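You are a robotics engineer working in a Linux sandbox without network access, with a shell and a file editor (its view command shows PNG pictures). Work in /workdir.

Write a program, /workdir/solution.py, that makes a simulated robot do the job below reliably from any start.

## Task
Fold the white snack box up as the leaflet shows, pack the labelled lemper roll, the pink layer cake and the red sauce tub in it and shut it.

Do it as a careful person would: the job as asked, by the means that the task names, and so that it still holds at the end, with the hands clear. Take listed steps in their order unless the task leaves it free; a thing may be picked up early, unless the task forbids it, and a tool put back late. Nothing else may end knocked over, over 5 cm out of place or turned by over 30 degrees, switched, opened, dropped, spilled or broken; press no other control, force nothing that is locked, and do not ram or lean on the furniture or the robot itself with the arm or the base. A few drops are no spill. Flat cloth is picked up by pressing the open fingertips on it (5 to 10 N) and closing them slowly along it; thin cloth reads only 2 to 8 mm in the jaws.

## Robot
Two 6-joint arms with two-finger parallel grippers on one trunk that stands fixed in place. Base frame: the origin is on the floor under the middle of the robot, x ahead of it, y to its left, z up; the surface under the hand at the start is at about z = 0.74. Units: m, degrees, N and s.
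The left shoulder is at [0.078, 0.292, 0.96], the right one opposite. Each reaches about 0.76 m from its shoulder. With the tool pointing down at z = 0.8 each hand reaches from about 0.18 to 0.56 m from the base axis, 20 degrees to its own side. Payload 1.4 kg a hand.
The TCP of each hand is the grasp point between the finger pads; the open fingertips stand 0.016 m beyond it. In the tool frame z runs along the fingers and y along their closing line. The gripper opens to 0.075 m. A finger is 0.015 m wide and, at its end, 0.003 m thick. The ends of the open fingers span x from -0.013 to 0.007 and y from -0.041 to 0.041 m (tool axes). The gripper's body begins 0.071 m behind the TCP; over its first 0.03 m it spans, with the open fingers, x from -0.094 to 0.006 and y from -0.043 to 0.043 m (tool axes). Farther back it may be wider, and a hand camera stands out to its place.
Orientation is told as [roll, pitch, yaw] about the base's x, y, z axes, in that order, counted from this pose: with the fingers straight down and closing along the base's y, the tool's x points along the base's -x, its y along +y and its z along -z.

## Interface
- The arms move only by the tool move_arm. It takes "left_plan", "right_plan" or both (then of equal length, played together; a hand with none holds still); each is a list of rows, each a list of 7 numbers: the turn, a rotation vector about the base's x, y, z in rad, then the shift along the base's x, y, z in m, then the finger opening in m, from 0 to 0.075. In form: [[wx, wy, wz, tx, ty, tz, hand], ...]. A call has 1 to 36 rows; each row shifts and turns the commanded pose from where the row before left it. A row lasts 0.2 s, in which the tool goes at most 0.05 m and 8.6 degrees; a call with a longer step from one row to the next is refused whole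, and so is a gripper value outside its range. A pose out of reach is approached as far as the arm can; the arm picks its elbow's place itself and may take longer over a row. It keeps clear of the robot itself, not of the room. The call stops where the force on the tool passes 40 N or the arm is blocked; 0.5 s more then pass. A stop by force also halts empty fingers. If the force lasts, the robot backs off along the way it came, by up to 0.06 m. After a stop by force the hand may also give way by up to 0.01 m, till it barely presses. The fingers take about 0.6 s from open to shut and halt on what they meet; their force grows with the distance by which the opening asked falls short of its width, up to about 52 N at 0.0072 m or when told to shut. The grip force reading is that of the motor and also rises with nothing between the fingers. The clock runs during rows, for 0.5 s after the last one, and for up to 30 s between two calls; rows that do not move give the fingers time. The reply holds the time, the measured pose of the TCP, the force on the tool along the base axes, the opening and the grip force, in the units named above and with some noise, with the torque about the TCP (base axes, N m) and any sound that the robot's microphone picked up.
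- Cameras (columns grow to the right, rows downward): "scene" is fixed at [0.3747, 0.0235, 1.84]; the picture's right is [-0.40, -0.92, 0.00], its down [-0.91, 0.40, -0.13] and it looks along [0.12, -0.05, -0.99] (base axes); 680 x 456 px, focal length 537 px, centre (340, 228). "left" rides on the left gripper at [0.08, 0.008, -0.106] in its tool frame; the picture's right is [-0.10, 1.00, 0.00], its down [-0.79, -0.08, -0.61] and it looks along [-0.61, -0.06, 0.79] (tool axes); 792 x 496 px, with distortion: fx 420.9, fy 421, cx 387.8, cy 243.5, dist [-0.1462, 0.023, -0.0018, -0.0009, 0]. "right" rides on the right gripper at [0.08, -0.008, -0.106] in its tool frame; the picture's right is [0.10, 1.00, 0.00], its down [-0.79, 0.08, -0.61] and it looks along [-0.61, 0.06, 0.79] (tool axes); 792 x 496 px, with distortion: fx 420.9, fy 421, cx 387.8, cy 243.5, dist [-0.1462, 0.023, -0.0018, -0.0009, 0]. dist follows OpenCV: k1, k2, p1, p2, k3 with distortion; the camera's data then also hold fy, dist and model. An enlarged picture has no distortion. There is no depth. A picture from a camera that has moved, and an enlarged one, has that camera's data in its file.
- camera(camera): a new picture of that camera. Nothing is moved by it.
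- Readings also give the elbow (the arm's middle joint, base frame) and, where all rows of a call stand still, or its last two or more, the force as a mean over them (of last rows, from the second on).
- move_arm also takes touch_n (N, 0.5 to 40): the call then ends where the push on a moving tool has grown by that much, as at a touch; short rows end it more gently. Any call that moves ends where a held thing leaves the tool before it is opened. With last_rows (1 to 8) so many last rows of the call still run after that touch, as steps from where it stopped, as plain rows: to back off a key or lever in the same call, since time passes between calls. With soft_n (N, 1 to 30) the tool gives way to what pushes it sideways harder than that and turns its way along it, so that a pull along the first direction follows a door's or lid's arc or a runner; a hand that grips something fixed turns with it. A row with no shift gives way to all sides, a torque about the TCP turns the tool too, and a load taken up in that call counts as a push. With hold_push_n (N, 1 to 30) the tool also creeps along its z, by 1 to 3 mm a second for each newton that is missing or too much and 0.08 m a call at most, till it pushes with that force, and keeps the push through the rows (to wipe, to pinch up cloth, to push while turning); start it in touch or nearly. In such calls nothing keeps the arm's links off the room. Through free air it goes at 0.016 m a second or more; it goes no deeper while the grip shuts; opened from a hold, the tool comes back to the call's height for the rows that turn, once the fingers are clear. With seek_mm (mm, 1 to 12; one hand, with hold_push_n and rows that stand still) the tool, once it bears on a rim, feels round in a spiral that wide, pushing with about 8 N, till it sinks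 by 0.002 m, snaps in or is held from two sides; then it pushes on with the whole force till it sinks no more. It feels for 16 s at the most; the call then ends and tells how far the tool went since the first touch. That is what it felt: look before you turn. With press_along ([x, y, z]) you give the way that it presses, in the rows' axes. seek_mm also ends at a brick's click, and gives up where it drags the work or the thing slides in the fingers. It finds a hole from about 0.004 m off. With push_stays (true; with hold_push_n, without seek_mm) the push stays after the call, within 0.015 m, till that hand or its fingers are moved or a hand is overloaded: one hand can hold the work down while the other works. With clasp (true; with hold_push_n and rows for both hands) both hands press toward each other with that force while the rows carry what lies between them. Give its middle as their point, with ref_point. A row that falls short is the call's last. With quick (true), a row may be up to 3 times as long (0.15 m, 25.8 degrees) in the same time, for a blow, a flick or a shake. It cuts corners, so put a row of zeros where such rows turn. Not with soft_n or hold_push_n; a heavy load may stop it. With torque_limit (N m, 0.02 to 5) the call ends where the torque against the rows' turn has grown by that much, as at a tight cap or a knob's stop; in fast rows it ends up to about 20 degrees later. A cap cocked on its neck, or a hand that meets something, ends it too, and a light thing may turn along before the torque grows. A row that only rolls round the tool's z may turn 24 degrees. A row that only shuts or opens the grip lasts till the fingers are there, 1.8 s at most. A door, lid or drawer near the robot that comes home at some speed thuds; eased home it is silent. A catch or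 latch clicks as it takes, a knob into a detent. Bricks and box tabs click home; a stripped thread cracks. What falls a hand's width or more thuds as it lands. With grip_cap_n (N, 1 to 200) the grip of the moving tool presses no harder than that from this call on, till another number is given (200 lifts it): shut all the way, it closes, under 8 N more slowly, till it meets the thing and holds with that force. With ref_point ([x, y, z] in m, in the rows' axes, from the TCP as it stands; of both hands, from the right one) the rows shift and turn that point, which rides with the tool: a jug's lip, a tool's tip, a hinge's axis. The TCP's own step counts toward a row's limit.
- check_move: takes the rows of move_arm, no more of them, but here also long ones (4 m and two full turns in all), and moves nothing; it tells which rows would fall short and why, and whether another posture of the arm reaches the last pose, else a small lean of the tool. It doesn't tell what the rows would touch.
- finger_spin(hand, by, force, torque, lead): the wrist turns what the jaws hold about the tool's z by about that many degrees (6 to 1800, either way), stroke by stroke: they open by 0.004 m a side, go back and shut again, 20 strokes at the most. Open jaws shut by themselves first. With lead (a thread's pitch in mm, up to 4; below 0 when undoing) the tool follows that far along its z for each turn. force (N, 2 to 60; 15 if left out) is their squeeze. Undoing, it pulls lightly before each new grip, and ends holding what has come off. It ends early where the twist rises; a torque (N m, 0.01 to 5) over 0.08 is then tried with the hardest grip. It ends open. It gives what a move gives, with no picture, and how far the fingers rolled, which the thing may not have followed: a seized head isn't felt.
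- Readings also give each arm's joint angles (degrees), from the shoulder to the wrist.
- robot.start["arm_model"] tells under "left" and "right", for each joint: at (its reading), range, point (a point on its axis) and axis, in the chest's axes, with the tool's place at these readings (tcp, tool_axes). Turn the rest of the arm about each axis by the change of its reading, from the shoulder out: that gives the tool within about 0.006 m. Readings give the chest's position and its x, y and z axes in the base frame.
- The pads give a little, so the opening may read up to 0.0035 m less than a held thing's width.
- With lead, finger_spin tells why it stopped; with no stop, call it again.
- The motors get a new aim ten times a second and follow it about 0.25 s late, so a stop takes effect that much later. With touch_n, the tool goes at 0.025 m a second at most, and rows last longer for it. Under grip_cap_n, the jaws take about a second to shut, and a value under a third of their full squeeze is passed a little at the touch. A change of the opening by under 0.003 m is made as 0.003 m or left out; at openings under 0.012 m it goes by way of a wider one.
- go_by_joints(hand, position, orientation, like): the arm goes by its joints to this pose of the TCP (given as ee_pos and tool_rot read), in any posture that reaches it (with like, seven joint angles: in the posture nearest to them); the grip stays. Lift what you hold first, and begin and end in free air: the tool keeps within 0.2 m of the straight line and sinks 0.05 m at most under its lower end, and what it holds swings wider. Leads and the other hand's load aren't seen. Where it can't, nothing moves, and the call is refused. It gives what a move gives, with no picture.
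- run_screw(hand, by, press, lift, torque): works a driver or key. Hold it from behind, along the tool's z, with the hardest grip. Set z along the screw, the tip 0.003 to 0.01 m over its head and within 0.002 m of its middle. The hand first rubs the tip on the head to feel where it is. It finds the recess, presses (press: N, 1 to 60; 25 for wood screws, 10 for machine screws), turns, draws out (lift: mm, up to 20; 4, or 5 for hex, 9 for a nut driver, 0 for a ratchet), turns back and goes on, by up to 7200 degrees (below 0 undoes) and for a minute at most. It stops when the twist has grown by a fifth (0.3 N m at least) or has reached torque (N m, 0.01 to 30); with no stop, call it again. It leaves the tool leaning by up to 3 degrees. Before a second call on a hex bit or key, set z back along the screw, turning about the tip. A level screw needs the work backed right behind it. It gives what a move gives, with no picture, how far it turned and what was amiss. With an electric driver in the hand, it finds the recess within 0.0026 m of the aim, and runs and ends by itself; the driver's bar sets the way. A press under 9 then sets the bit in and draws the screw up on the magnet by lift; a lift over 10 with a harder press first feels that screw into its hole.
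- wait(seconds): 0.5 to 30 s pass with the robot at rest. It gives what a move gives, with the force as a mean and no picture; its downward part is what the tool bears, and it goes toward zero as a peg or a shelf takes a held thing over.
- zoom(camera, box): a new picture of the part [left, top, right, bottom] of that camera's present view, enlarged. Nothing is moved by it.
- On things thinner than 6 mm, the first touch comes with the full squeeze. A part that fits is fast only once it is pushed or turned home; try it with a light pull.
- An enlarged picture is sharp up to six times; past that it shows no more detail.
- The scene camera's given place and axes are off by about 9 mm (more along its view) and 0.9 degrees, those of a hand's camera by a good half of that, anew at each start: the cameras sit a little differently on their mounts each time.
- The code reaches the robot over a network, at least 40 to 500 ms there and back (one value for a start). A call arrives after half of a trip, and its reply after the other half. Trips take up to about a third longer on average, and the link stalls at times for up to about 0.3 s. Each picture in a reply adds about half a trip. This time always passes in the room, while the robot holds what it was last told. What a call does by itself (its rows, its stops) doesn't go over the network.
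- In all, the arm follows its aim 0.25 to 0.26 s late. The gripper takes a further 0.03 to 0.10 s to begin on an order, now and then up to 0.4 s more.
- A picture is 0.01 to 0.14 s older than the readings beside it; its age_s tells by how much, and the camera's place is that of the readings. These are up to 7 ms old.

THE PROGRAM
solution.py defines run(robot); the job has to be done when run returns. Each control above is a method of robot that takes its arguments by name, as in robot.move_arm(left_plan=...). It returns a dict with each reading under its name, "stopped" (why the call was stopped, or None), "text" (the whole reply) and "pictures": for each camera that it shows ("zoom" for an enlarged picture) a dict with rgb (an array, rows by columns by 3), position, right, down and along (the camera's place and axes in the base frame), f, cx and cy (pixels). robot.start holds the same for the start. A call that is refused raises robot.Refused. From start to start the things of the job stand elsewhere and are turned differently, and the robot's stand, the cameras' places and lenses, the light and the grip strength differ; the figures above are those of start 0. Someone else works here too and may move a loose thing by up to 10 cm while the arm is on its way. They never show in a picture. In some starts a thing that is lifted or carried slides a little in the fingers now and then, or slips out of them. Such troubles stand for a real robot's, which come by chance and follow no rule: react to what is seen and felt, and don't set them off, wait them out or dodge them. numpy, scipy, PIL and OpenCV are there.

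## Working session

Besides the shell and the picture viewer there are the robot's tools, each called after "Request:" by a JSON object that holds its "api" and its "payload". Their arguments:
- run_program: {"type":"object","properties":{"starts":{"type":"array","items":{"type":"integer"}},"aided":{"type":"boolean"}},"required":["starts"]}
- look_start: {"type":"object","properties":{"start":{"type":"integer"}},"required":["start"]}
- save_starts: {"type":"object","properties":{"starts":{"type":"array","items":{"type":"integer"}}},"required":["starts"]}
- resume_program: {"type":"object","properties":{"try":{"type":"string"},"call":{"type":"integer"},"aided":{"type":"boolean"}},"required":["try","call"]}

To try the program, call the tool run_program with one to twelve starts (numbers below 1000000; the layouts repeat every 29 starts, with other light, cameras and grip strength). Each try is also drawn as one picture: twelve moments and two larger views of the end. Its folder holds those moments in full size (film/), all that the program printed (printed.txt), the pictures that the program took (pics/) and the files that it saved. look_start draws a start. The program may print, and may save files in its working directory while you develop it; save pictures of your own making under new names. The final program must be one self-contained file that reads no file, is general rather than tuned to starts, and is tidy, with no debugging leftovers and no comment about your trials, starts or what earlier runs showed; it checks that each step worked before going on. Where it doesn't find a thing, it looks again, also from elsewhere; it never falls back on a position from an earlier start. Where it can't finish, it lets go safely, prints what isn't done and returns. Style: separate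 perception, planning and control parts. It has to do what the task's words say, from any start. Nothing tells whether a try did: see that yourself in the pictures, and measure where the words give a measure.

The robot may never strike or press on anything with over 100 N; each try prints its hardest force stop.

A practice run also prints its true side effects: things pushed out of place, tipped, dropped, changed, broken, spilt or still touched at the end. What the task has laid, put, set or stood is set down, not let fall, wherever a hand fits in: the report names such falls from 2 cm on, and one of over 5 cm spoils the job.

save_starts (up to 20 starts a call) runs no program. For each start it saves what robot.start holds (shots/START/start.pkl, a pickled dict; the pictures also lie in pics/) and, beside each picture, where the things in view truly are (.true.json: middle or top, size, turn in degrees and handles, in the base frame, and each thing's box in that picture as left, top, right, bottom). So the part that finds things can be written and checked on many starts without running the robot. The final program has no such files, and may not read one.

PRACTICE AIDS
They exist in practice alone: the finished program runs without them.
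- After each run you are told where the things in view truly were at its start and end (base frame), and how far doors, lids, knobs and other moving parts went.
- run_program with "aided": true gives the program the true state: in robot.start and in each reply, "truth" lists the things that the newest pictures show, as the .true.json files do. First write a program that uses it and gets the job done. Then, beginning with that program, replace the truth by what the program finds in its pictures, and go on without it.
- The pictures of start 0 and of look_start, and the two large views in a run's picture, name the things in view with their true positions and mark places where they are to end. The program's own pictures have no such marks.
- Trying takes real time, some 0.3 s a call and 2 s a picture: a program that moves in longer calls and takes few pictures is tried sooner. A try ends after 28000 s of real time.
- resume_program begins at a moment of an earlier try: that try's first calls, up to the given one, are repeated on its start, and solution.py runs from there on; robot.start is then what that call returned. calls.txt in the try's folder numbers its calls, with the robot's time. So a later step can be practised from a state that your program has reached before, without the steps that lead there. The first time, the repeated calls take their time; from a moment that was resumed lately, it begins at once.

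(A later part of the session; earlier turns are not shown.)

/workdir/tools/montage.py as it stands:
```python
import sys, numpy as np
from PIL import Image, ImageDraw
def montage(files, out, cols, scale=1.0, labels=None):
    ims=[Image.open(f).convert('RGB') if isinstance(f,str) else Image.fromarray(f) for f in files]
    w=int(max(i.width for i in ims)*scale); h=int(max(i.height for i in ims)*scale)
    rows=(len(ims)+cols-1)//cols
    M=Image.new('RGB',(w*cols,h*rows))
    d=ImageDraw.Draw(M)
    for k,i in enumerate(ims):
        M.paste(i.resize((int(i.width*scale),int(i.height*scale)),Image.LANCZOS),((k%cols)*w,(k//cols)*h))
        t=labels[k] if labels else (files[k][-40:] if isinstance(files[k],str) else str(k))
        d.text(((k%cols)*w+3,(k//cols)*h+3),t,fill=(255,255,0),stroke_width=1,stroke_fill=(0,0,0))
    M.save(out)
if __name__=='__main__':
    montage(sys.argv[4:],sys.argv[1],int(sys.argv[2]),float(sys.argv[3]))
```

View /workdir/view/a.png

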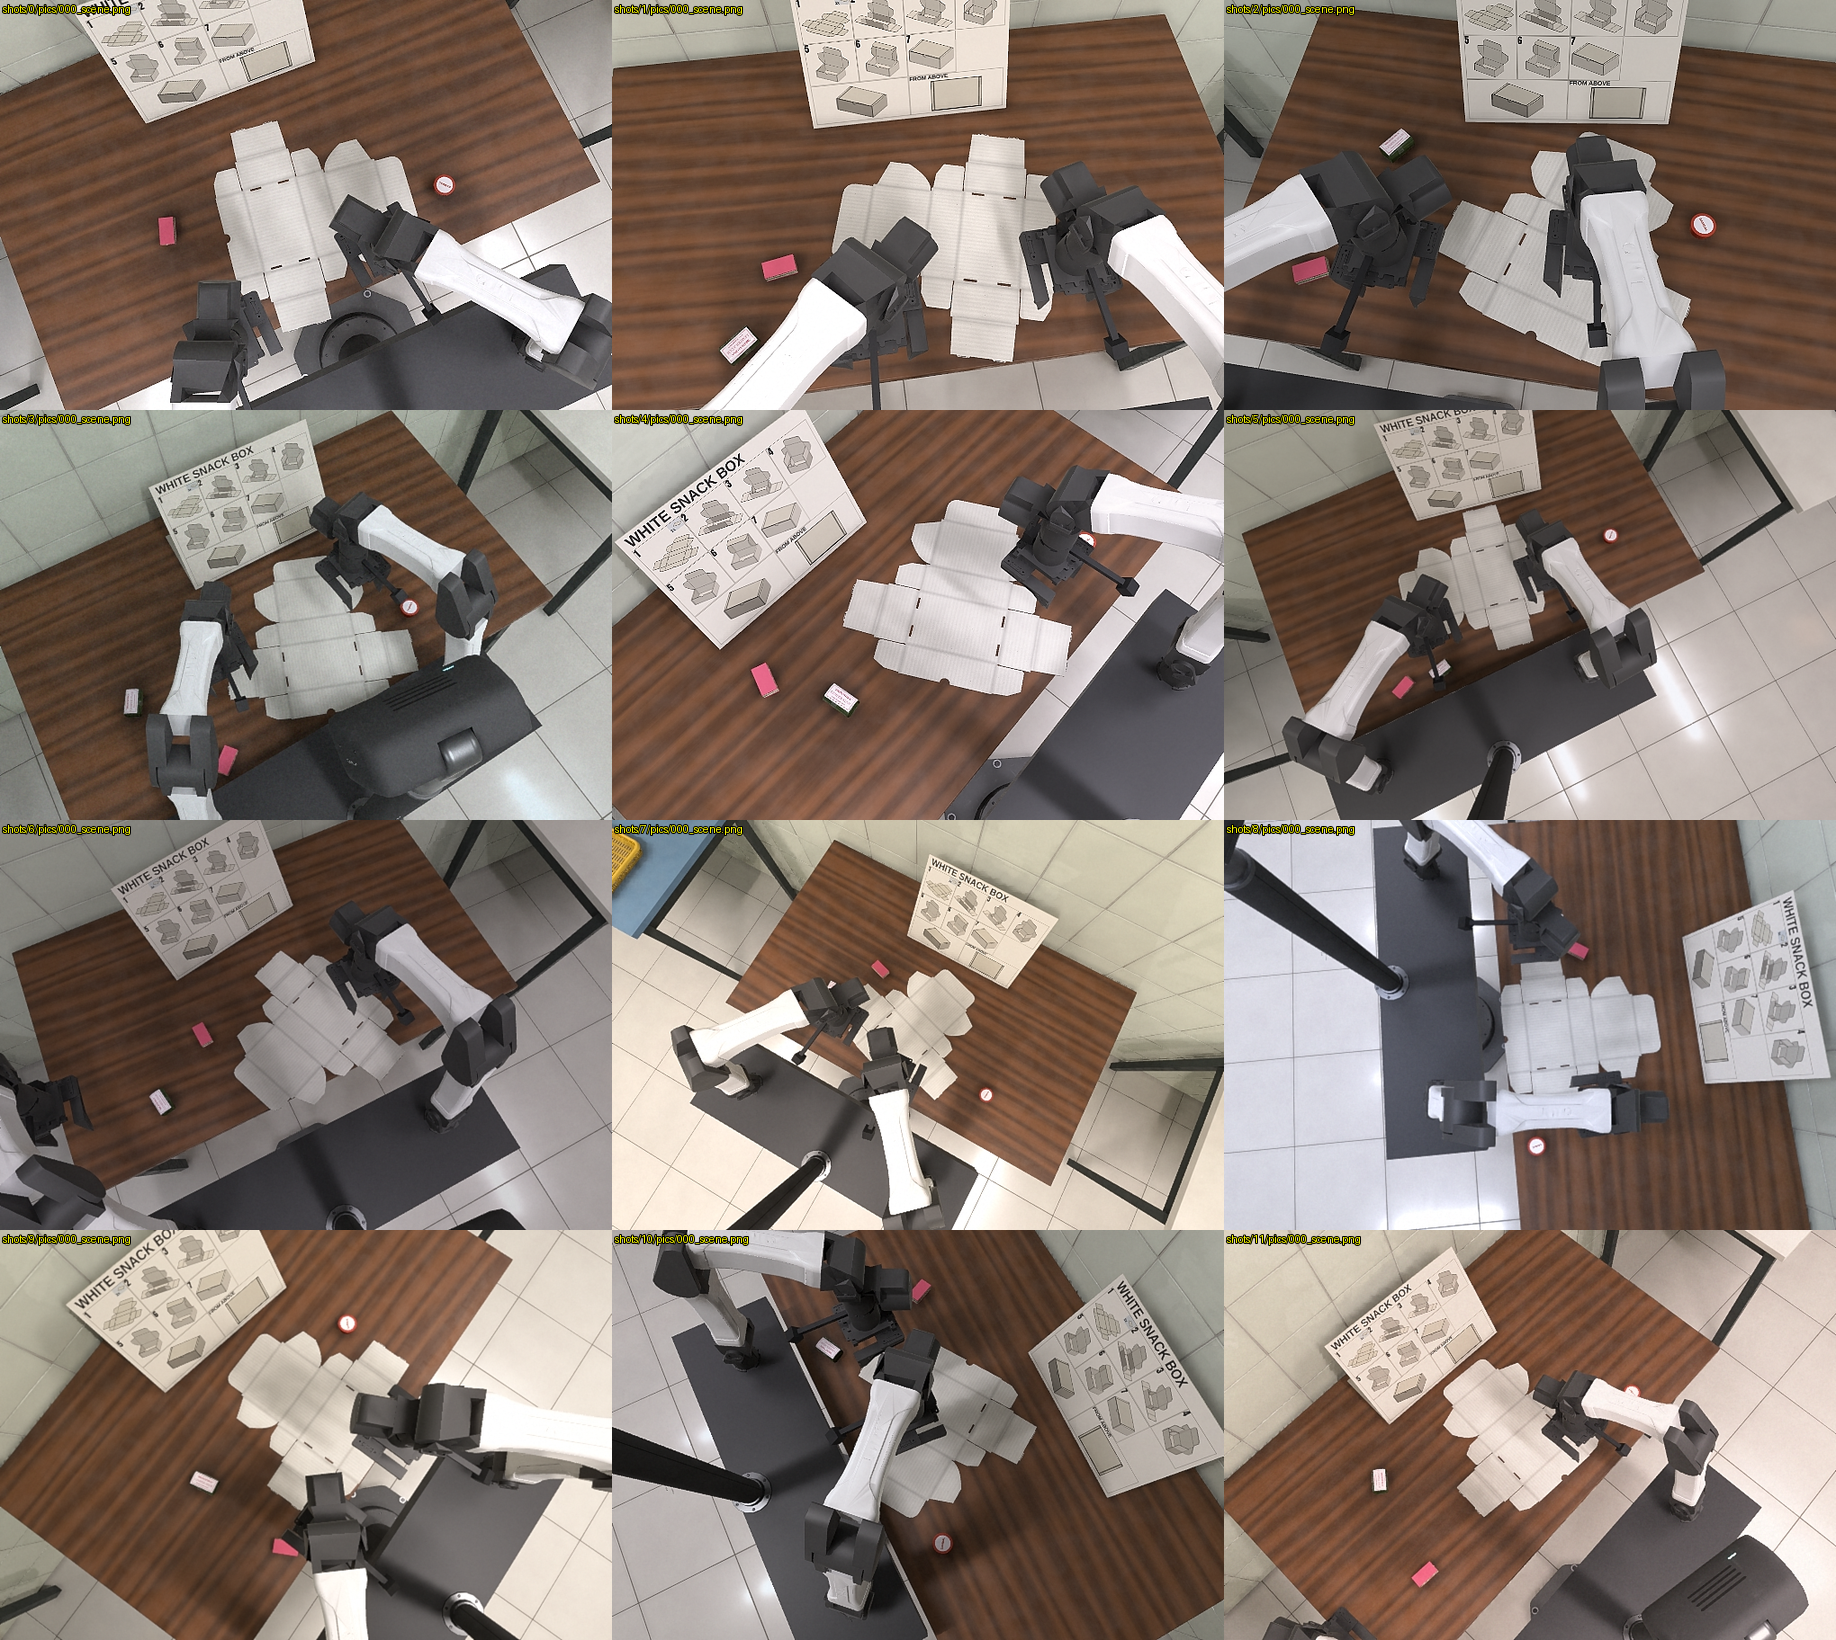

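View /workdir/view/b.png

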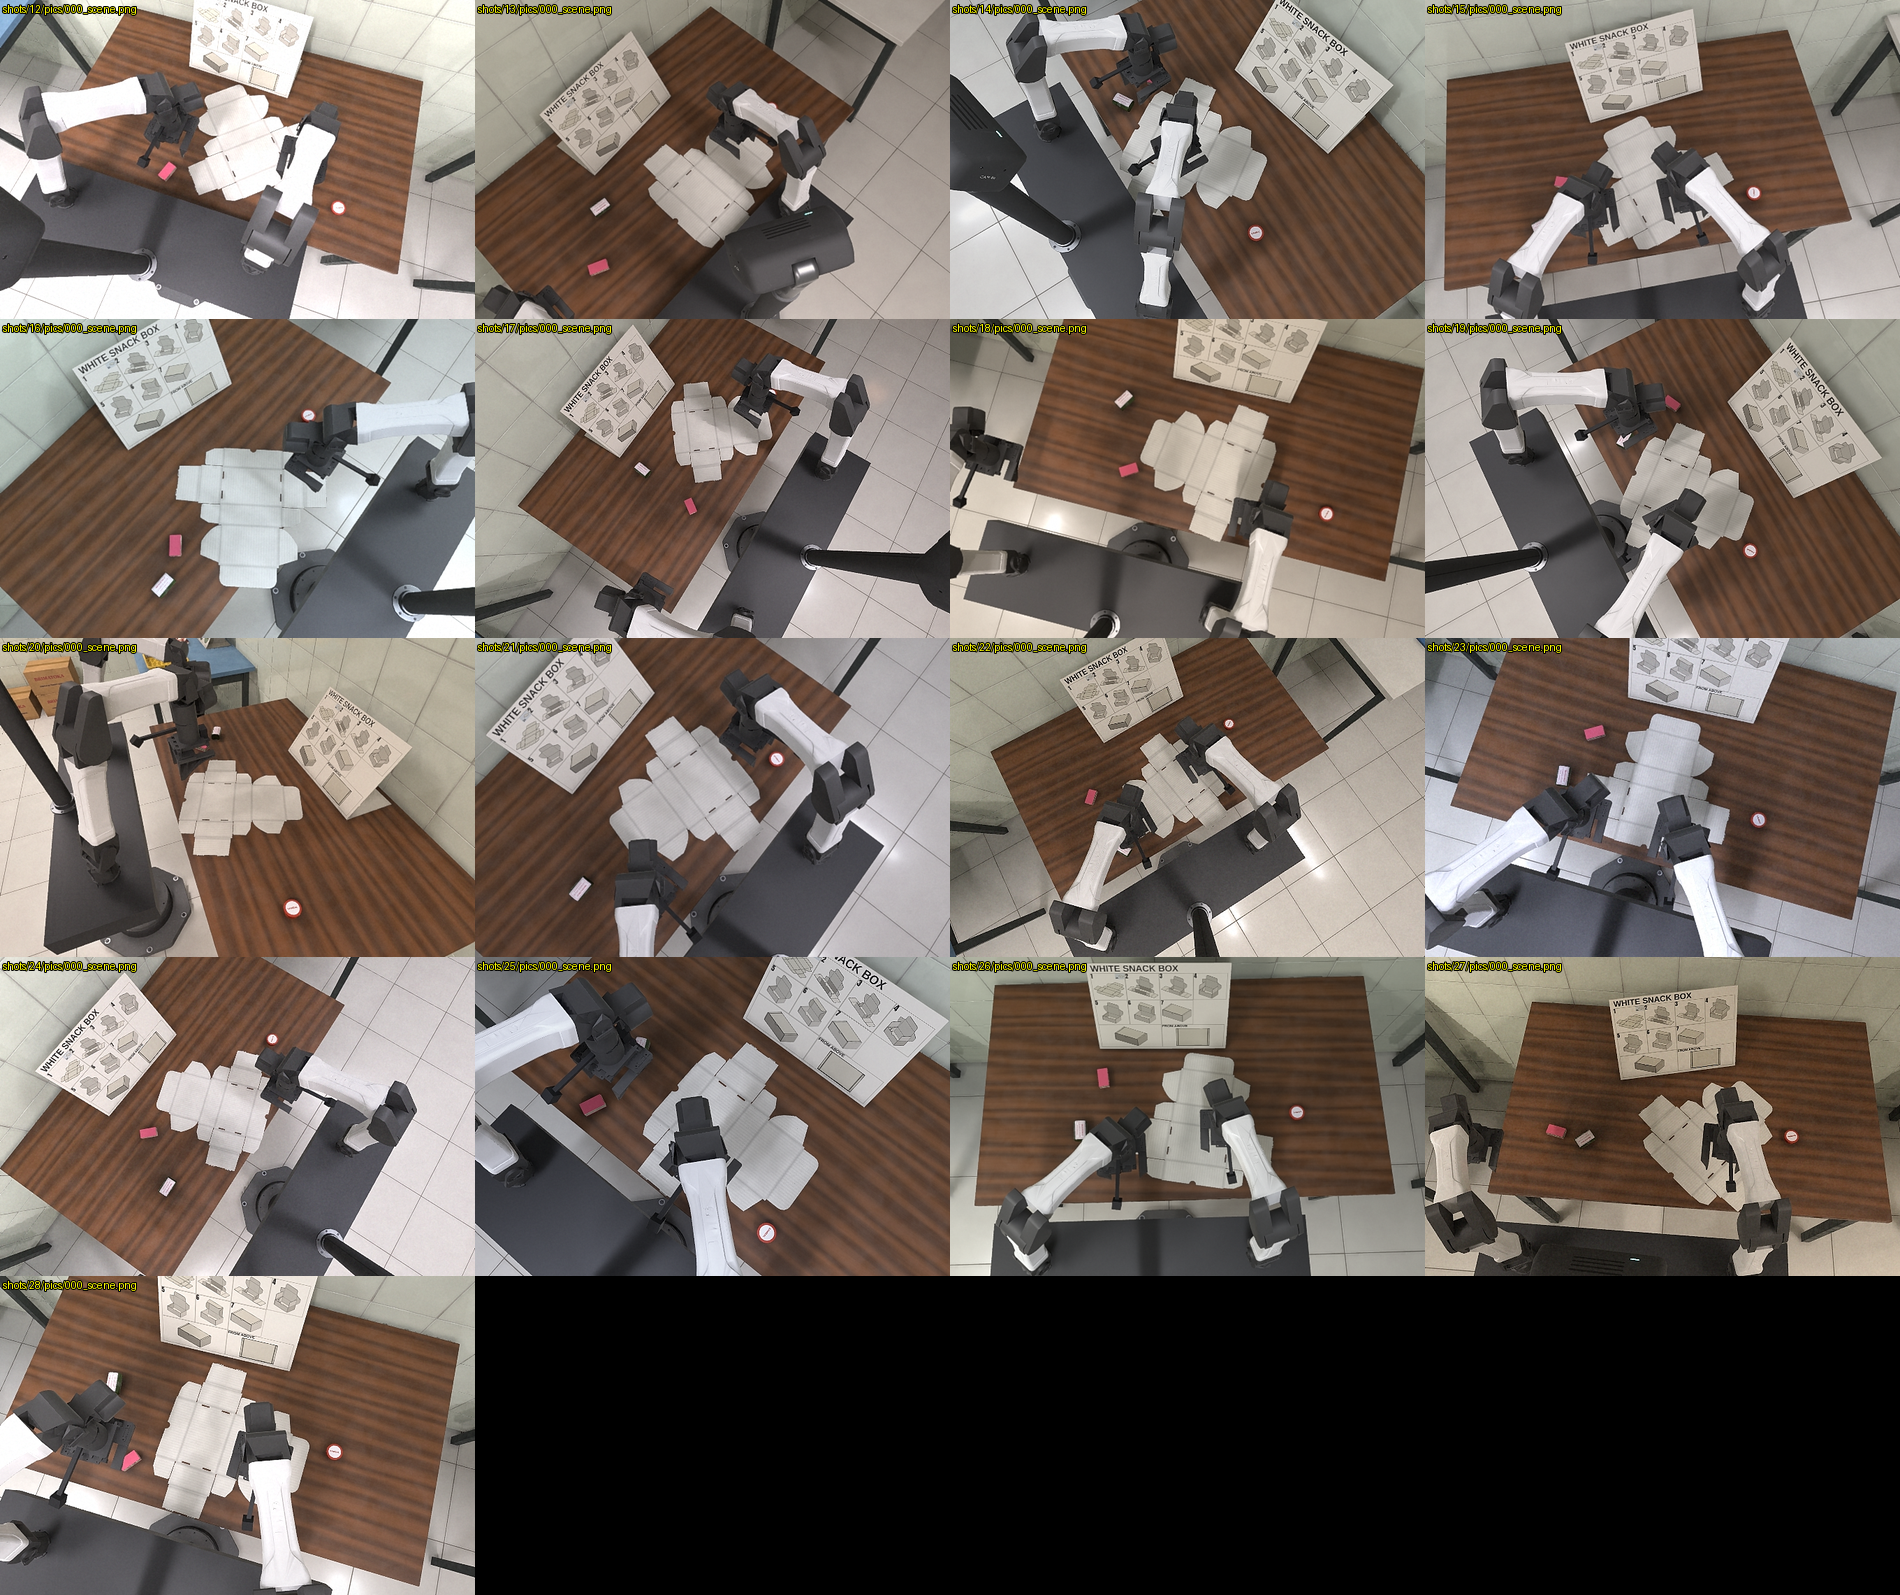

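```bash
cd /workdir && cat > solution.py <<'E'
import numpy as np
def run(robot):
    for box in ([120,0,340,150],[150,0,290,90],[230,0,370,90],[140,50,280,140],[230,50,370,140]):
        r=robot.zoom(camera='scene',box=box)
        print(r['text'])
        print({k:(v if k!='rgb' else v.shape) for k,v in r['pictures']['zoom'].items()})
    print(dir(robot))
    for t in robot.start['truth']: print(t)
E
python3 - <<'E'
import json
for s in range(29):
    print(s, json.load(open(f'/workdir/shots/{s}/pics/000_scene.json')))
E
```

```text
0 {'position': [0.3747, 0.0235, 1.84], 'right': [-0.3987, -0.9171, 0.0], 'down': [-0.9088, 0.395, -0.1342], 'along': [0.1231, -0.0535, -0.9909], 'f': 537.2, 'cx': 340.0, 'cy': 228.0, 'age_s': 0.017}
1 {'position': [0.13, 0.0366, 1.7826], 'right': [-0.1488, -0.9889, 0.0], 'down': [-0.8998, 0.1353, -0.4149], 'along': [0.4102, -0.0617, -0.9099], 'f': 626.4, 'cx': 340.0, 'cy': 228.0, 'age_s': 0.023}
2 {'position': [0.1229, -0.1849, 1.7104], 'right': [0.1579, -0.9875, 0.0], 'down': [-0.9007, -0.144, -0.4099], 'along': [0.4048, 0.0647, -0.9121], 'f': 615.6, 'cx': 340.0, 'cy': 228.0, 'age_s': 0.042}
3 {'position': [-0.0674, 0.1758, 2.07], 'right': [-0.5038, -0.8638, 0.0], 'down': [-0.7909, 0.4612, -0.4023], 'along': [0.3475, -0.2026, -0.9155], 'f': 626.4, 'cx': 340.0, 'cy': 228.0, 'age_s': 0.052}
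4 {'position': [0.2253, 0.2283, 1.8404], 'right': [-0.7613, -0.6484, 0.0], 'down': [-0.5996, 0.7039, -0.3808], 'along': [0.2469, -0.2899, -0.9247], 'f': 626.4, 'cx': 340.0, 'cy': 228.0, 'age_s': 0.123}
5 {'position': [0.1142, -0.1449, 1.804], 'right': [-0.4268, -0.9044, 0.0], 'down': [-0.891, 0.4205, -0.1713], 'along': [0.1549, -0.0731, -0.9852], 'f': 387.4, 'cx': 340.0, 'cy': 228.0, 'age_s': 0.117}
6 {'position': [0.1276, 0.0239, 1.8133], 'right': [-0.4463, -0.8949, 0.0], 'down': [-0.8523, 0.4251, -0.3048], 'along': [0.2727, -0.136, -0.9524], 'f': 445.1, 'cx': 340.0, 'cy': 228.0, 'age_s': 0.109}
7 {'position': [0.3299, -0.1181, 1.8013], 'right': [0.4851, -0.8745, 0.0], 'down': [-0.8638, -0.4792, -0.1558], 'along': [0.1363, 0.0756, -0.9878], 'f': 328.6, 'cx': 340.0, 'cy': 228.0, 'age_s': 0.025}
8 {'position': [0.2763, -0.2737, 1.8213], 'right': [0.9954, -0.0957, 0.0], 'down': [-0.0945, -0.9828, -0.1589], 'along': [0.0152, 0.1582, -0.9873], 'f': 438.6, 'cx': 340.0, 'cy': 228.0, 'age_s': 0.091}
9 {'position': [0.3951, -0.0403, 1.7155], 'right': [-0.8255, -0.5644, 0.0], 'down': [-0.5592, 0.8178, -0.1361], 'along': [0.0768, -0.1124, -0.9907], 'f': 425.5, 'cx': 340.0, 'cy': 228.0, 'age_s': 0.113}
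10 {'position': [0.2223, -0.2603, 1.7956], 'right': [0.8908, -0.4543, 0.0], 'down': [-0.4407, -0.8642, -0.2428], 'along': [0.1103, 0.2163, -0.9701], 'f': 476.7, 'cx': 340.0, 'cy': 228.0, 'age_s': 0.118}
11 {'position': [0.1342, 0.1663, 2.2237], 'right': [-0.7418, -0.6706, 0.0], 'down': [-0.6347, 0.7021, -0.3227], 'along': [0.2164, -0.2394, -0.9465], 'f': 626.4, 'cx': 340.0, 'cy': 228.0, 'age_s': 0.069}
12 {'position': [0.0287, -0.2679, 1.7505], 'right': [0.3063, -0.9519, 0.0], 'down': [-0.892, -0.287, -0.3491], 'along': [0.3323, 0.1069, -0.9371], 'f': 428.1, 'cx': 340.0, 'cy': 228.0, 'age_s': 0.071}
13 {'position': [-0.0353, 0.1818, 2.1767], 'right': [-0.7365, -0.6765, 0.0], 'down': [-0.6156, 0.6703, -0.4144], 'along': [0.2803, -0.3052, -0.9101], 'f': 626.4, 'cx': 340.0, 'cy': 228.0, 'age_s': 0.03}
14 {'position': [0.1192, -0.3438, 2.0413], 'right': [0.8403, -0.5421, 0.0], 'down': [-0.513, -0.7952, -0.3232], 'along': [0.1752, 0.2716, -0.9463], 'f': 626.4, 'cx': 340.0, 'cy': 228.0, 'age_s': 0.025}
15 {'position': [0.038, -0.0367, 2.1329], 'right': [-0.1594, -0.9872, 0.0], 'down': [-0.9186, 0.1484, -0.3662], 'along': [0.3615, -0.0584, -0.9305], 'f': 626.4, 'cx': 340.0, 'cy': 228.0, 'age_s': 0.023}
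16 {'position': [0.3049, 0.2763, 1.8109], 'right': [-0.7967, -0.6044, 0.0], 'down': [-0.5703, 0.7518, -0.331], 'along': [0.2, -0.2637, -0.9436], 'f': 516.2, 'cx': 340.0, 'cy': 228.0, 'age_s': 0.091}
17 {'position': [0.2853, 0.1548, 1.8667], 'right': [-0.8495, -0.5276, 0.0], 'down': [-0.5125, 0.8252, -0.2376], 'along': [0.1254, -0.2019, -0.9714], 'f': 387.0, 'cx': 340.0, 'cy': 228.0, 'age_s': 0.026}
18 {'position': [0.3196, -0.1601, 1.9139], 'right': [0.2478, -0.9688, 0.0], 'down': [-0.9637, -0.2465, -0.1026], 'along': [0.0994, 0.0254, -0.9947], 'f': 493.2, 'cx': 340.0, 'cy': 228.0, 'age_s': 0.056}
19 {'position': [0.3329, -0.1342, 1.763], 'right': [0.875, -0.4841, 0.0], 'down': [-0.4767, -0.8616, -0.1742], 'along': [0.0843, 0.1524, -0.9847], 'f': 418.0, 'cx': 340.0, 'cy': 228.0, 'age_s': 0.046}
20 {'position': [0.2445, -0.7705, 1.5305], 'right': [0.9367, -0.3501, 0.0], 'down': [-0.2504, -0.6698, -0.699], 'along': [0.2447, 0.6548, -0.7151], 'f': 418.3, 'cx': 340.0, 'cy': 228.0, 'age_s': 0.085}
21 {'position': [0.2373, -0.0578, 1.8388], 'right': [-0.7758, -0.631, 0.0], 'down': [-0.6145, 0.7556, -0.2269], 'along': [0.1432, -0.176, -0.9739], 'f': 519.1, 'cx': 340.0, 'cy': 228.0, 'age_s': 0.113}
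22 {'position': [0.1783, -0.0768, 1.804], 'right': [-0.5006, -0.8657, 0.0], 'down': [-0.8481, 0.4904, -0.2006], 'along': [0.1736, -0.1004, -0.9797], 'f': 366.8, 'cx': 340.0, 'cy': 228.0, 'age_s': 0.049}
23 {'position': [0.3517, -0.07, 1.7668], 'right': [0.2667, -0.9638, 0.0], 'down': [-0.9553, -0.2643, -0.1327], 'along': [0.1279, 0.0354, -0.9912], 'f': 468.3, 'cx': 340.0, 'cy': 228.0, 'age_s': 0.131}
24 {'position': [0.3228, -0.0227, 1.8639], 'right': [-0.8446, -0.5355, 0.0], 'down': [-0.5261, 0.8298, -0.1863], 'along': [0.0998, -0.1574, -0.9825], 'f': 420.2, 'cx': 340.0, 'cy': 228.0, 'age_s': 0.106}
25 {'position': [0.2272, -0.1147, 1.772], 'right': [0.6093, -0.793, 0.0], 'down': [-0.763, -0.5862, -0.2724], 'along': [0.216, 0.1659, -0.9622], 'f': 560.1, 'cx': 340.0, 'cy': 228.0, 'age_s': 0.101}
26 {'position': [0.132, -0.1061, 2.1048], 'right': [-0.0329, -0.9995, 0.0], 'down': [-0.9704, 0.0319, -0.2395], 'along': [0.2394, -0.0079, -0.9709], 'f': 626.4, 'cx': 340.0, 'cy': 228.0, 'age_s': 0.028}
27 {'position': [-0.0301, -0.0918, 2.1347], 'right': [0.0834, -0.9965, 0.0], 'down': [-0.9146, -0.0766, -0.397], 'along': [0.3956, 0.0331, -0.9178], 'f': 626.4, 'cx': 340.0, 'cy': 228.0, 'age_s': 0.07}
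28 {'position': [0.2777, -0.1549, 1.7439], 'right': [0.2783, -0.9605, 0.0], 'down': [-0.938, -0.2718, -0.2151], 'along': [0.2066, 0.0598, -0.9766], 'f': 490.4, 'cx': 340.0, 'cy': 228.0, 'age_s': 0.114}
```

Request:
{"api": "run_program", "payload": {"starts": [26], "aided": true}}

```text
start 26: the program ran to its end; ended at 1 s after 5 calls; force stops 0; side effects: none; picture: runs/003_start26/film.png
truly, at the start (base frame, m): white snack box middle [0.392, -0.144, 0.741], turned -100.0 degrees; labelled lemper roll middle [0.442, 0.226, 0.757], turned 92.0 degrees; white snack box inside top [0.396, -0.144, 0.743], turned -100.0 degrees; pink layer cake middle [0.619, 0.158, 0.751], turned 97.0 degrees; red sauce tub middle [0.482, -0.462, 0.753], turned 95.0 degrees; white snack box right front ear middle [0.28, -0.249, 0.741], turned to -0.0 degrees (shut 90.0, open 0.0); white snack box right outer wall middle [0.37, -0.273, 0.741], turned to 0.0 degrees (shut 90.0, open 0.0); white snack box left front ear middle [0.321, -0.007, 0.741], turned to -0.0 degrees (shut 90.0, open 0.0); white snack box front wall middle [0.299, -0.128, 0.741], turned to 0.0 degrees (shut 90.0, open 0.0); white snack box right wall top middle [0.364, -0.308, 0.741], turned to 0.0 degrees (shut 90.0, open 0.0); white snack box right inner wall middle [0.358, -0.343, 0.741], turned to 0.0 degrees (shut 90.0, open 0.0); white snack box right back ear middle [0.463, -0.28, 0.741], turned to 0.0 degrees (shut 90.0, open 0.0); white snack box left wall top middle [0.42, 0.021, 0.741], turned to 0.0 degrees (shut 90.0, open 0.0); white snack box left inner wall middle [0.426, 0.056, 0.741], turned to 0.0 degrees (shut 90.0, open 0.0); white snack box back wall middle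 [0.485, -0.16, 0.741], turned to -0.0 degrees (shut 90.0, open 0.0); white snack box left outer wall middle [0.414, -0.015, 0.741], turned to 0.0 degrees (shut 90.0, open 0.0)
truly, at the end (base frame, m): white snack box middle [0.392, -0.144, 0.741], turned -100.0 degrees; labelled lemper roll middle [0.442, 0.226, 0.757], turned 92.0 degrees; white snack box inside top [0.396, -0.144, 0.743], turned -100.0 degrees; pink layer cake middle [0.619, 0.158, 0.751], turned 97.0 degrees; red sauce tub middle [0.482, -0.462, 0.753], turned 95.0 degrees; white snack box right front ear middle [0.28, -0.249, 0.741], turned to -0.0 degrees (shut 90.0, open 0.0); white snack box right outer wall middle [0.37, -0.273, 0.741], turned to 0.0 degrees (shut 90.0, open 0.0); white snack box left front ear middle [0.321, -0.007, 0.741], turned to -0.0 degrees (shut 90.0, open 0.0); white snack box front wall middle [0.299, -0.128, 0.741], turned to 0.0 degrees (shut 90.0, open 0.0); white snack box right wall top middle [0.364, -0.308, 0.741], turned to 0.0 degrees (shut 90.0, open 0.0); white snack box right inner wall middle [0.358, -0.343, 0.741], turned to 0.0 degrees (shut 90.0, open 0.0); white snack box right back ear middle [0.463, -0.28, 0.741], turned to 0.0 degrees (shut 90.0, open 0.0); white snack box left wall top middle [0.42, 0.021, 0.741], turned to 0.0 degrees (shut 90.0, open 0.0); white snack box left inner wall middle [0.426, 0.056, 0.741], turned to 0.0 degrees (shut 90.0, open 0.0); white snack box back wall middle [0.485, -0.16, 0.741], turned to -0.0 degrees (shut 90.0, open 0.0); white snack box left outer wall middle [0.414, -0.015, 0.741], turned to 0.0 degrees (shut 90.0, open 0.0)
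truly, parts that move: white snack box right front ear turns from 90 (shut) to 0 (open) degrees: -0 at the start, -0 to -0 on the way, -0 at the end; white snack box right outer wall turns from 90 (shut) to 0 (open) degrees: 0 at the start, 0 to 0 on the way, 0 at the end; white snack box left front ear turns from 90 (shut) to 0 (open) degrees: -0 at the start, -0 to -0 on the way, -0 at the end; white snack box front wall turns from 90 (shut) to 0 (open) degrees: 0 at the start, 0 to 0 on the way, 0 at the end; white snack box right wall top turns from 90 (shut) to 0 (open) degrees: 0 at the start, 0 to 0 on the way, 0 at the end; white snack box right inner wall turns from 90 (shut) to 0 (open) degrees: 0 at the start, 0 to 0 on the way, 0 at the end; white snack box right back ear turns from 90 (shut) to 0 (open) degrees: 0 at the start, 0 to 0 on the way, 0 at the end; white snack box left wall top turns from 90 (shut) to 0 (open) degrees: 0 at the start, 0 to 0 on the way, 0 at the end
w': 97.0, 'tilt': 0, 'foot_top_z': [0.74, 0.762]}
{'name': 'red sauce tub', 'centre': [0.482, -0.462, 0.753], 'size': [0.047, 0.047, 0.026], 'yaw': 95.0, 'tilt': 0, 'foot_top_z': [0.74, 0.766]}
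{'name': 'white snack box right front ear', 'centre': [0.28, -0.249, 0.741], 'handles': [[0.28, -0.271, 0.741]], 'moves': 'turns', 'axis': [-0.99, 0.17, 0.0], 'pivot': [0.282, -0.221, 0.741], 'now': -0.0, 'shut_open': [90.0, 0.0]}
{'name': 'white snack box right outer wall', 'centre': [0.37, -0.273, 0.741], 'moves': 'turns', 'axis': [-0.99, 0.17, 0.0], 'pivot': [0.375, -0.241, 0.741], 'now': 0.0, 'shut_open': [90.0, 0.0]}
{'name': 'white snack box left front ear', 'centre': [0.321, -0.007, 0.741], 'handles': [[0.329, 0.014, 0.741]], 'moves': 'turns', 'axis': [0.99, -0.17, 0.0], 'pivot': [0.314, -0.034, 0.741], 'now': -0.0, 'shut_open': [90.0, 0.0]}
{'name': 'white snack box front wall', 'centre': [0.299, -0.128, 0.741], 'moves': 'turns', 'axis': [0.17, 0.99, 0.0], 'pivot': [0.331, -0.133, 0.741], 'now': 0.0, 'shut_open': [90.0, 0.0]}
{'name': 'white snack box right wall top', 'centre': [0.364, -0.308, 0.741], 'moves': 'turns', 'axis': [-0.99, 0.17, 0.0], 'pivot': [0.364, -0.305, 0.741], 'now': 0.0, 'shut_open': [90.0, 0.0]}
{'name': 'white snack box right inner wall', 'centre': [0.358, -0.343, 0.741], 'handles': [[0.354, -0.367, 0.741]], 'moves': 'turns', 'axis': [-0.99, 0.17, 0.0], 'pivot': [0.363, -0.311, 0.741], 'now': 0.0, 'shut_open': [90.0, 0.0]}
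{'name': 'white snack box right back ear', 'centre': [0.463, -0.28, 0.741], 'handles': [[0.455, -0.301, 0.741]], 'moves': 'turns', 'axis': [-0.99, 0.17, 0.0], 'pivot': [0.469, -0.253, 0.741], 'now': 0.0, 'shut_open': [90.0, 0.0]}
{'name': 'white snack box left wall top', 'centre': [0.42, 0.021, 0.741], 'moves': 'turns', 'axis': [0.99, -0.17, 0.0], 'pivot': [0.419, 0.017, 0.741], 'now': 0.0, 'shut_open': [90.0, 0.0]}
{'name': 'white snack box left inner wall', 'centre': [0.426, 0.056, 0.741], 'handles': [[0.43, 0.079, 0.741]], 'moves': 'turns', 'axis': [0.99, -0.17, 0.0], 'pivot': [0.421, 0.024, 0.741], 'now': 0.0, 'shut_open': [90.0, 0.0]}
{'name': 'white snack box back wall', 'centre': [0.485, -0.16, 0.741], 'moves': 'turns', 'axis': [-0.17, -0.99, 0.0], 'pivot': [0.452, -0.154, 0.741], 'now': -0.0, 'shut_open': [90.0, 0.0]}
{'name': 'white snack box left outer wall', 'centre': [0.414, -0.015, 0.741], 'moves': 'turns', 'axis': [0.99, -0.17, 0.0], 'pivot': [0.408, -0.047, 0.741], 'now': 0.0, 'shut_open': [90.0, 0.0]}
```

```bash
cd /workdir && ls runs/* runs/003_start26/*; cat runs/003_start26/calls.txt; cut -c1-600 runs/003_start26/printed.txt | head -60
```

```text
runs/003_start26/calls.txt
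runs/003_start26/film.png
runs/003_start26/printed.txt
runs/003_start26/solution.py

runs/003_start26:
calls.txt
film
film.png
pics
printed.txt
solution.py

runs/003_start26/film:
00_0s.png
01_0s.png
02_0s.png
03_0s.png
04_0s.png
05_0s.png
06_1s.png
07_1s.png
08_1s.png
09_1s.png
10_1s.png
11_1s.png

runs/003_start26/pics:
000_left.json
000_left.png
000_right.json
000_right.png
000_scene.json
000_scene.png
001_zoom.json
001_zoom.png
002_zoom.json
002_zoom.png
003_zoom.json
003_zoom.png
004_zoom.json
004_zoom.png
005_zoom.json
005_zoom.png
1 0.1 s zoom
2 0.2 s zoom
3 0.3 s zoom
4 0.5 s zoom
5 0.6 s zoom
3.04 times; it has an f, cx and cy of its own
{'position': array([ 0.132 , -0.1061,  2.1048]), 'right': array([-0.0329, -0.9995,  0.    ]), 'down': array([-0.9704,  0.0319, -0.2395]), 'along': array([ 0.2394, -0.0079, -0.9709]), 'f': 1904.3, 'cx': 674.4, 'cy': 693.1, 'age_s': 0.041, 'rgb': (456, 680, 3)}
4.86 times; it has an f, cx and cy of its own
{'position': array([ 0.132 , -0.1061,  2.1048]), 'right': array([-0.0329, -0.9995,  0.    ]), 'down': array([-0.9704,  0.0319, -0.2395]), 'along': array([ 0.2394, -0.0079, -0.9709]), 'f': 3042.6, 'cx': 922.9, 'cy': 1107.4, 'age_s': 0.037, 'rgb': (456, 680, 3)}
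4.86 times; it has an f, cx and cy of its own
{'position': array([ 0.132 , -0.1061,  2.1048]), 'right': array([-0.0329, -0.9995,  0.    ]), 'down': array([-0.9704,  0.0319, -0.2395]), 'along': array([ 0.2394, -0.0079, -0.9709]), 'f': 3042.6, 'cx': 534.3, 'cy': 1107.4, 'age_s': 0.034, 'rgb': (456, 680, 3)}
4.86 times; it has an f, cx and cy of its own
{'position': array([ 0.132 , -0.1061,  2.1048]), 'right': array([-0.0329, -0.9995,  0.    ]), 'down': array([-0.9704,  0.0319, -0.2395]), 'along': array([ 0.2394, -0.0079, -0.9709]), 'f': 3042.6, 'cx': 971.4, 'cy': 874.0, 'age_s': 0.04, 'rgb': (456, 680, 3)}
4.86 times; it has an f, cx and cy of its own
{'position': array([ 0.132 , -0.1061,  2.1048]), 'right': array([-0.0329, -0.9995,  0.    ]), 'down': array([-0.9704,  0.0319, -0.2395]), 'along': array([ 0.2394, -0.0079, -0.9709]), 'f': 3042.6, 'cx': 534.3, 'cy': 874.0, 'age_s': 0.036, 'rgb': (456, 680, 3)}
['Refused', '__class__', '__delattr__', '__dict__', '__dir__', '__doc__', '__eq__', '__firstlineno__', '__format__', '__ge__', '__getattr__', '__getattribute__', '__getstate__', '__gt__', '__hash__', '__init__', '__init_subclass__', '__le__', '__lt__', '__module__', '__ne__', '__new__', '__reduce__', '__reduce_ex__', '__repr__', '__setattr__', '__sizeof__', '__static_attributes__', '__str__', '__subclasshook__', '__weakref__', '_answer', '_n', 'start']
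{'name': 'white snack box', 'centre': [0.392, -0.144, 0.741], 'size': [0.196, 0.123, 0.003], 'yaw': -100.0, 'tilt': 0, 'foot_top_z': [0.74, 0.743]}
{'name': 'labelled lemper roll', 'centre': [0.442, 0.226, 0.757], 'size': [0.038, 0.06, 0.034], 'yaw': 92.0, 'tilt': 0, 'foot_top_z': [0.74, 0.774]}
{'name': 'white snack box inside', 'top': [0.396, -0.144, 0.743], 'size': [0.152, 0.096], 'yaw': -100.0}
{'name': 'pink layer cake', 'centre': [0.619, 0.158, 0.751], 'size': [0.032, 0.06, 0.022], 'yaw': 97.0, 'tilt': 0, 'foot_top_z': [0.74, 0.762]}
{'name': 'red sauce tub', 'centre': [0.482, -0.462, 0.753], 'size': [0.047, 0.047, 0.026], 'yaw': 95.0, 'tilt': 0, 'foot_top_z': [0.74, 0.766]}
{'name': 'white snack box right front ear', 'centre': [0.28, -0.249, 0.741], 'handles': [[0.28, -0.271, 0.741]], 'moves': 'turns', 'axis': [-0.99, 0.17, 0.0], 'pivot': [0.282, -0.221, 0.741], 'now': -0.0, 'shut_open': [90.0, 0.0]}
{'name': 'white snack box right outer wall', 'centre': [0.37, -0.273, 0.741], 'moves': 'turns', 'axis': [-0.99, 0.17, 0.0], 'pivot': [0.375, -0.241, 0.741], 'now': 0.0, 'shut_open': [90.0, 0.0]}
{'name': 'white snack box left front ear', 'centre': [0.321, -0.007, 0.741], 'handles': [[0.329, 0.014, 0.741]], 'moves': 'turns', 'axis': [0.99, -0.17, 0.0], 'pivot': [0.314, -0.034, 0.741], 'now': -0.0, 'shut_open': [90.0, 0.0]}
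{'name': 'white snack box front wall', 'centre': [0.299, -0.128, 0.741], 'moves': 'turns', 'axis': [0.17, 0.99, 0.0], 'pivot': [0.331, -0.133, 0.741], 'now': 0.0, 'shut_open': [90.0, 0.0]}
{'name': 'white snack box right wall top', 'centre': [0.364, -0.308, 0.741], 'moves': 'turns', 'axis': [-0.99, 0.17, 0.0], 'pivot': [0.364, -0.305, 0.741], 'now': 0.0, 'shut_open': [90.0, 0.0]}
{'name': 'white snack box right inner wall', 'centre': [0.358, -0.343, 0.741], 'handles': [[0.354, -0.367, 0.741]], 'moves': 'turns', 'axis': [-0.99, 0.17, 0.0], 'pivot': [0.363, -0.311, 0.741], 'now': 0.0, 'shut_open': [90.0, 0.0]}
{'name': 'white snack box right back ear', 'centre': [0.463, -0.28, 0.741], 'handles': [[0.455, -0.301, 0.741]], 'moves': 'turns', 'axis': [-0.99, 0.17, 0.0], 'pivot': [0.469, -0.253, 0.741], 'now': 0.0, 'shut_open': [90.0, 0.0]}
{'name': 'white snack box left wall top', 'centre': [0.42, 0.021, 0.741], 'moves': 'turns', 'axis': [0.99, -0.17, 0.0], 'pivot': [0.419, 0.017, 0.741], 'now': 0.0, 'shut_open': [90.0, 0.0]}
{'name': 'white snack box left inner wall', 'centre': [0.426, 0.056, 0.741], 'handles': [[0.43, 0.079, 0.741]], 'moves': 'turns', 'axis': [0.99, -0.17, 0.0], 'pivot': [0.421, 0.024, 0.741], 'now': 0.0, 'shut_open': [90.0, 0.0]}
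{'name': 'white snack box back wall', 'centre': [0.485, -0.16, 0.741], 'moves': 'turns', 'axis': [-0.17, -0.99, 0.0], 'pivot': [0.452, -0.154, 0.741], 'now': -0.0, 'shut_open': [90.0, 0.0]}
{'name': 'white snack box left outer wall', 'centre': [0.414, -0.015, 0.741], 'moves': 'turns', 'axis': [0.99, -0.17, 0.0], 'pivot': [0.408, -0.047, 0.741], 'now': 0.0, 'shut_open': [90.0, 0.0]}
```

```bash
cd /workdir && python3 tools/montage.py view/a.png 2 1.3 runs/003_start26/pics/00[1-5]_zoom.png
```

```text
(no output)
```

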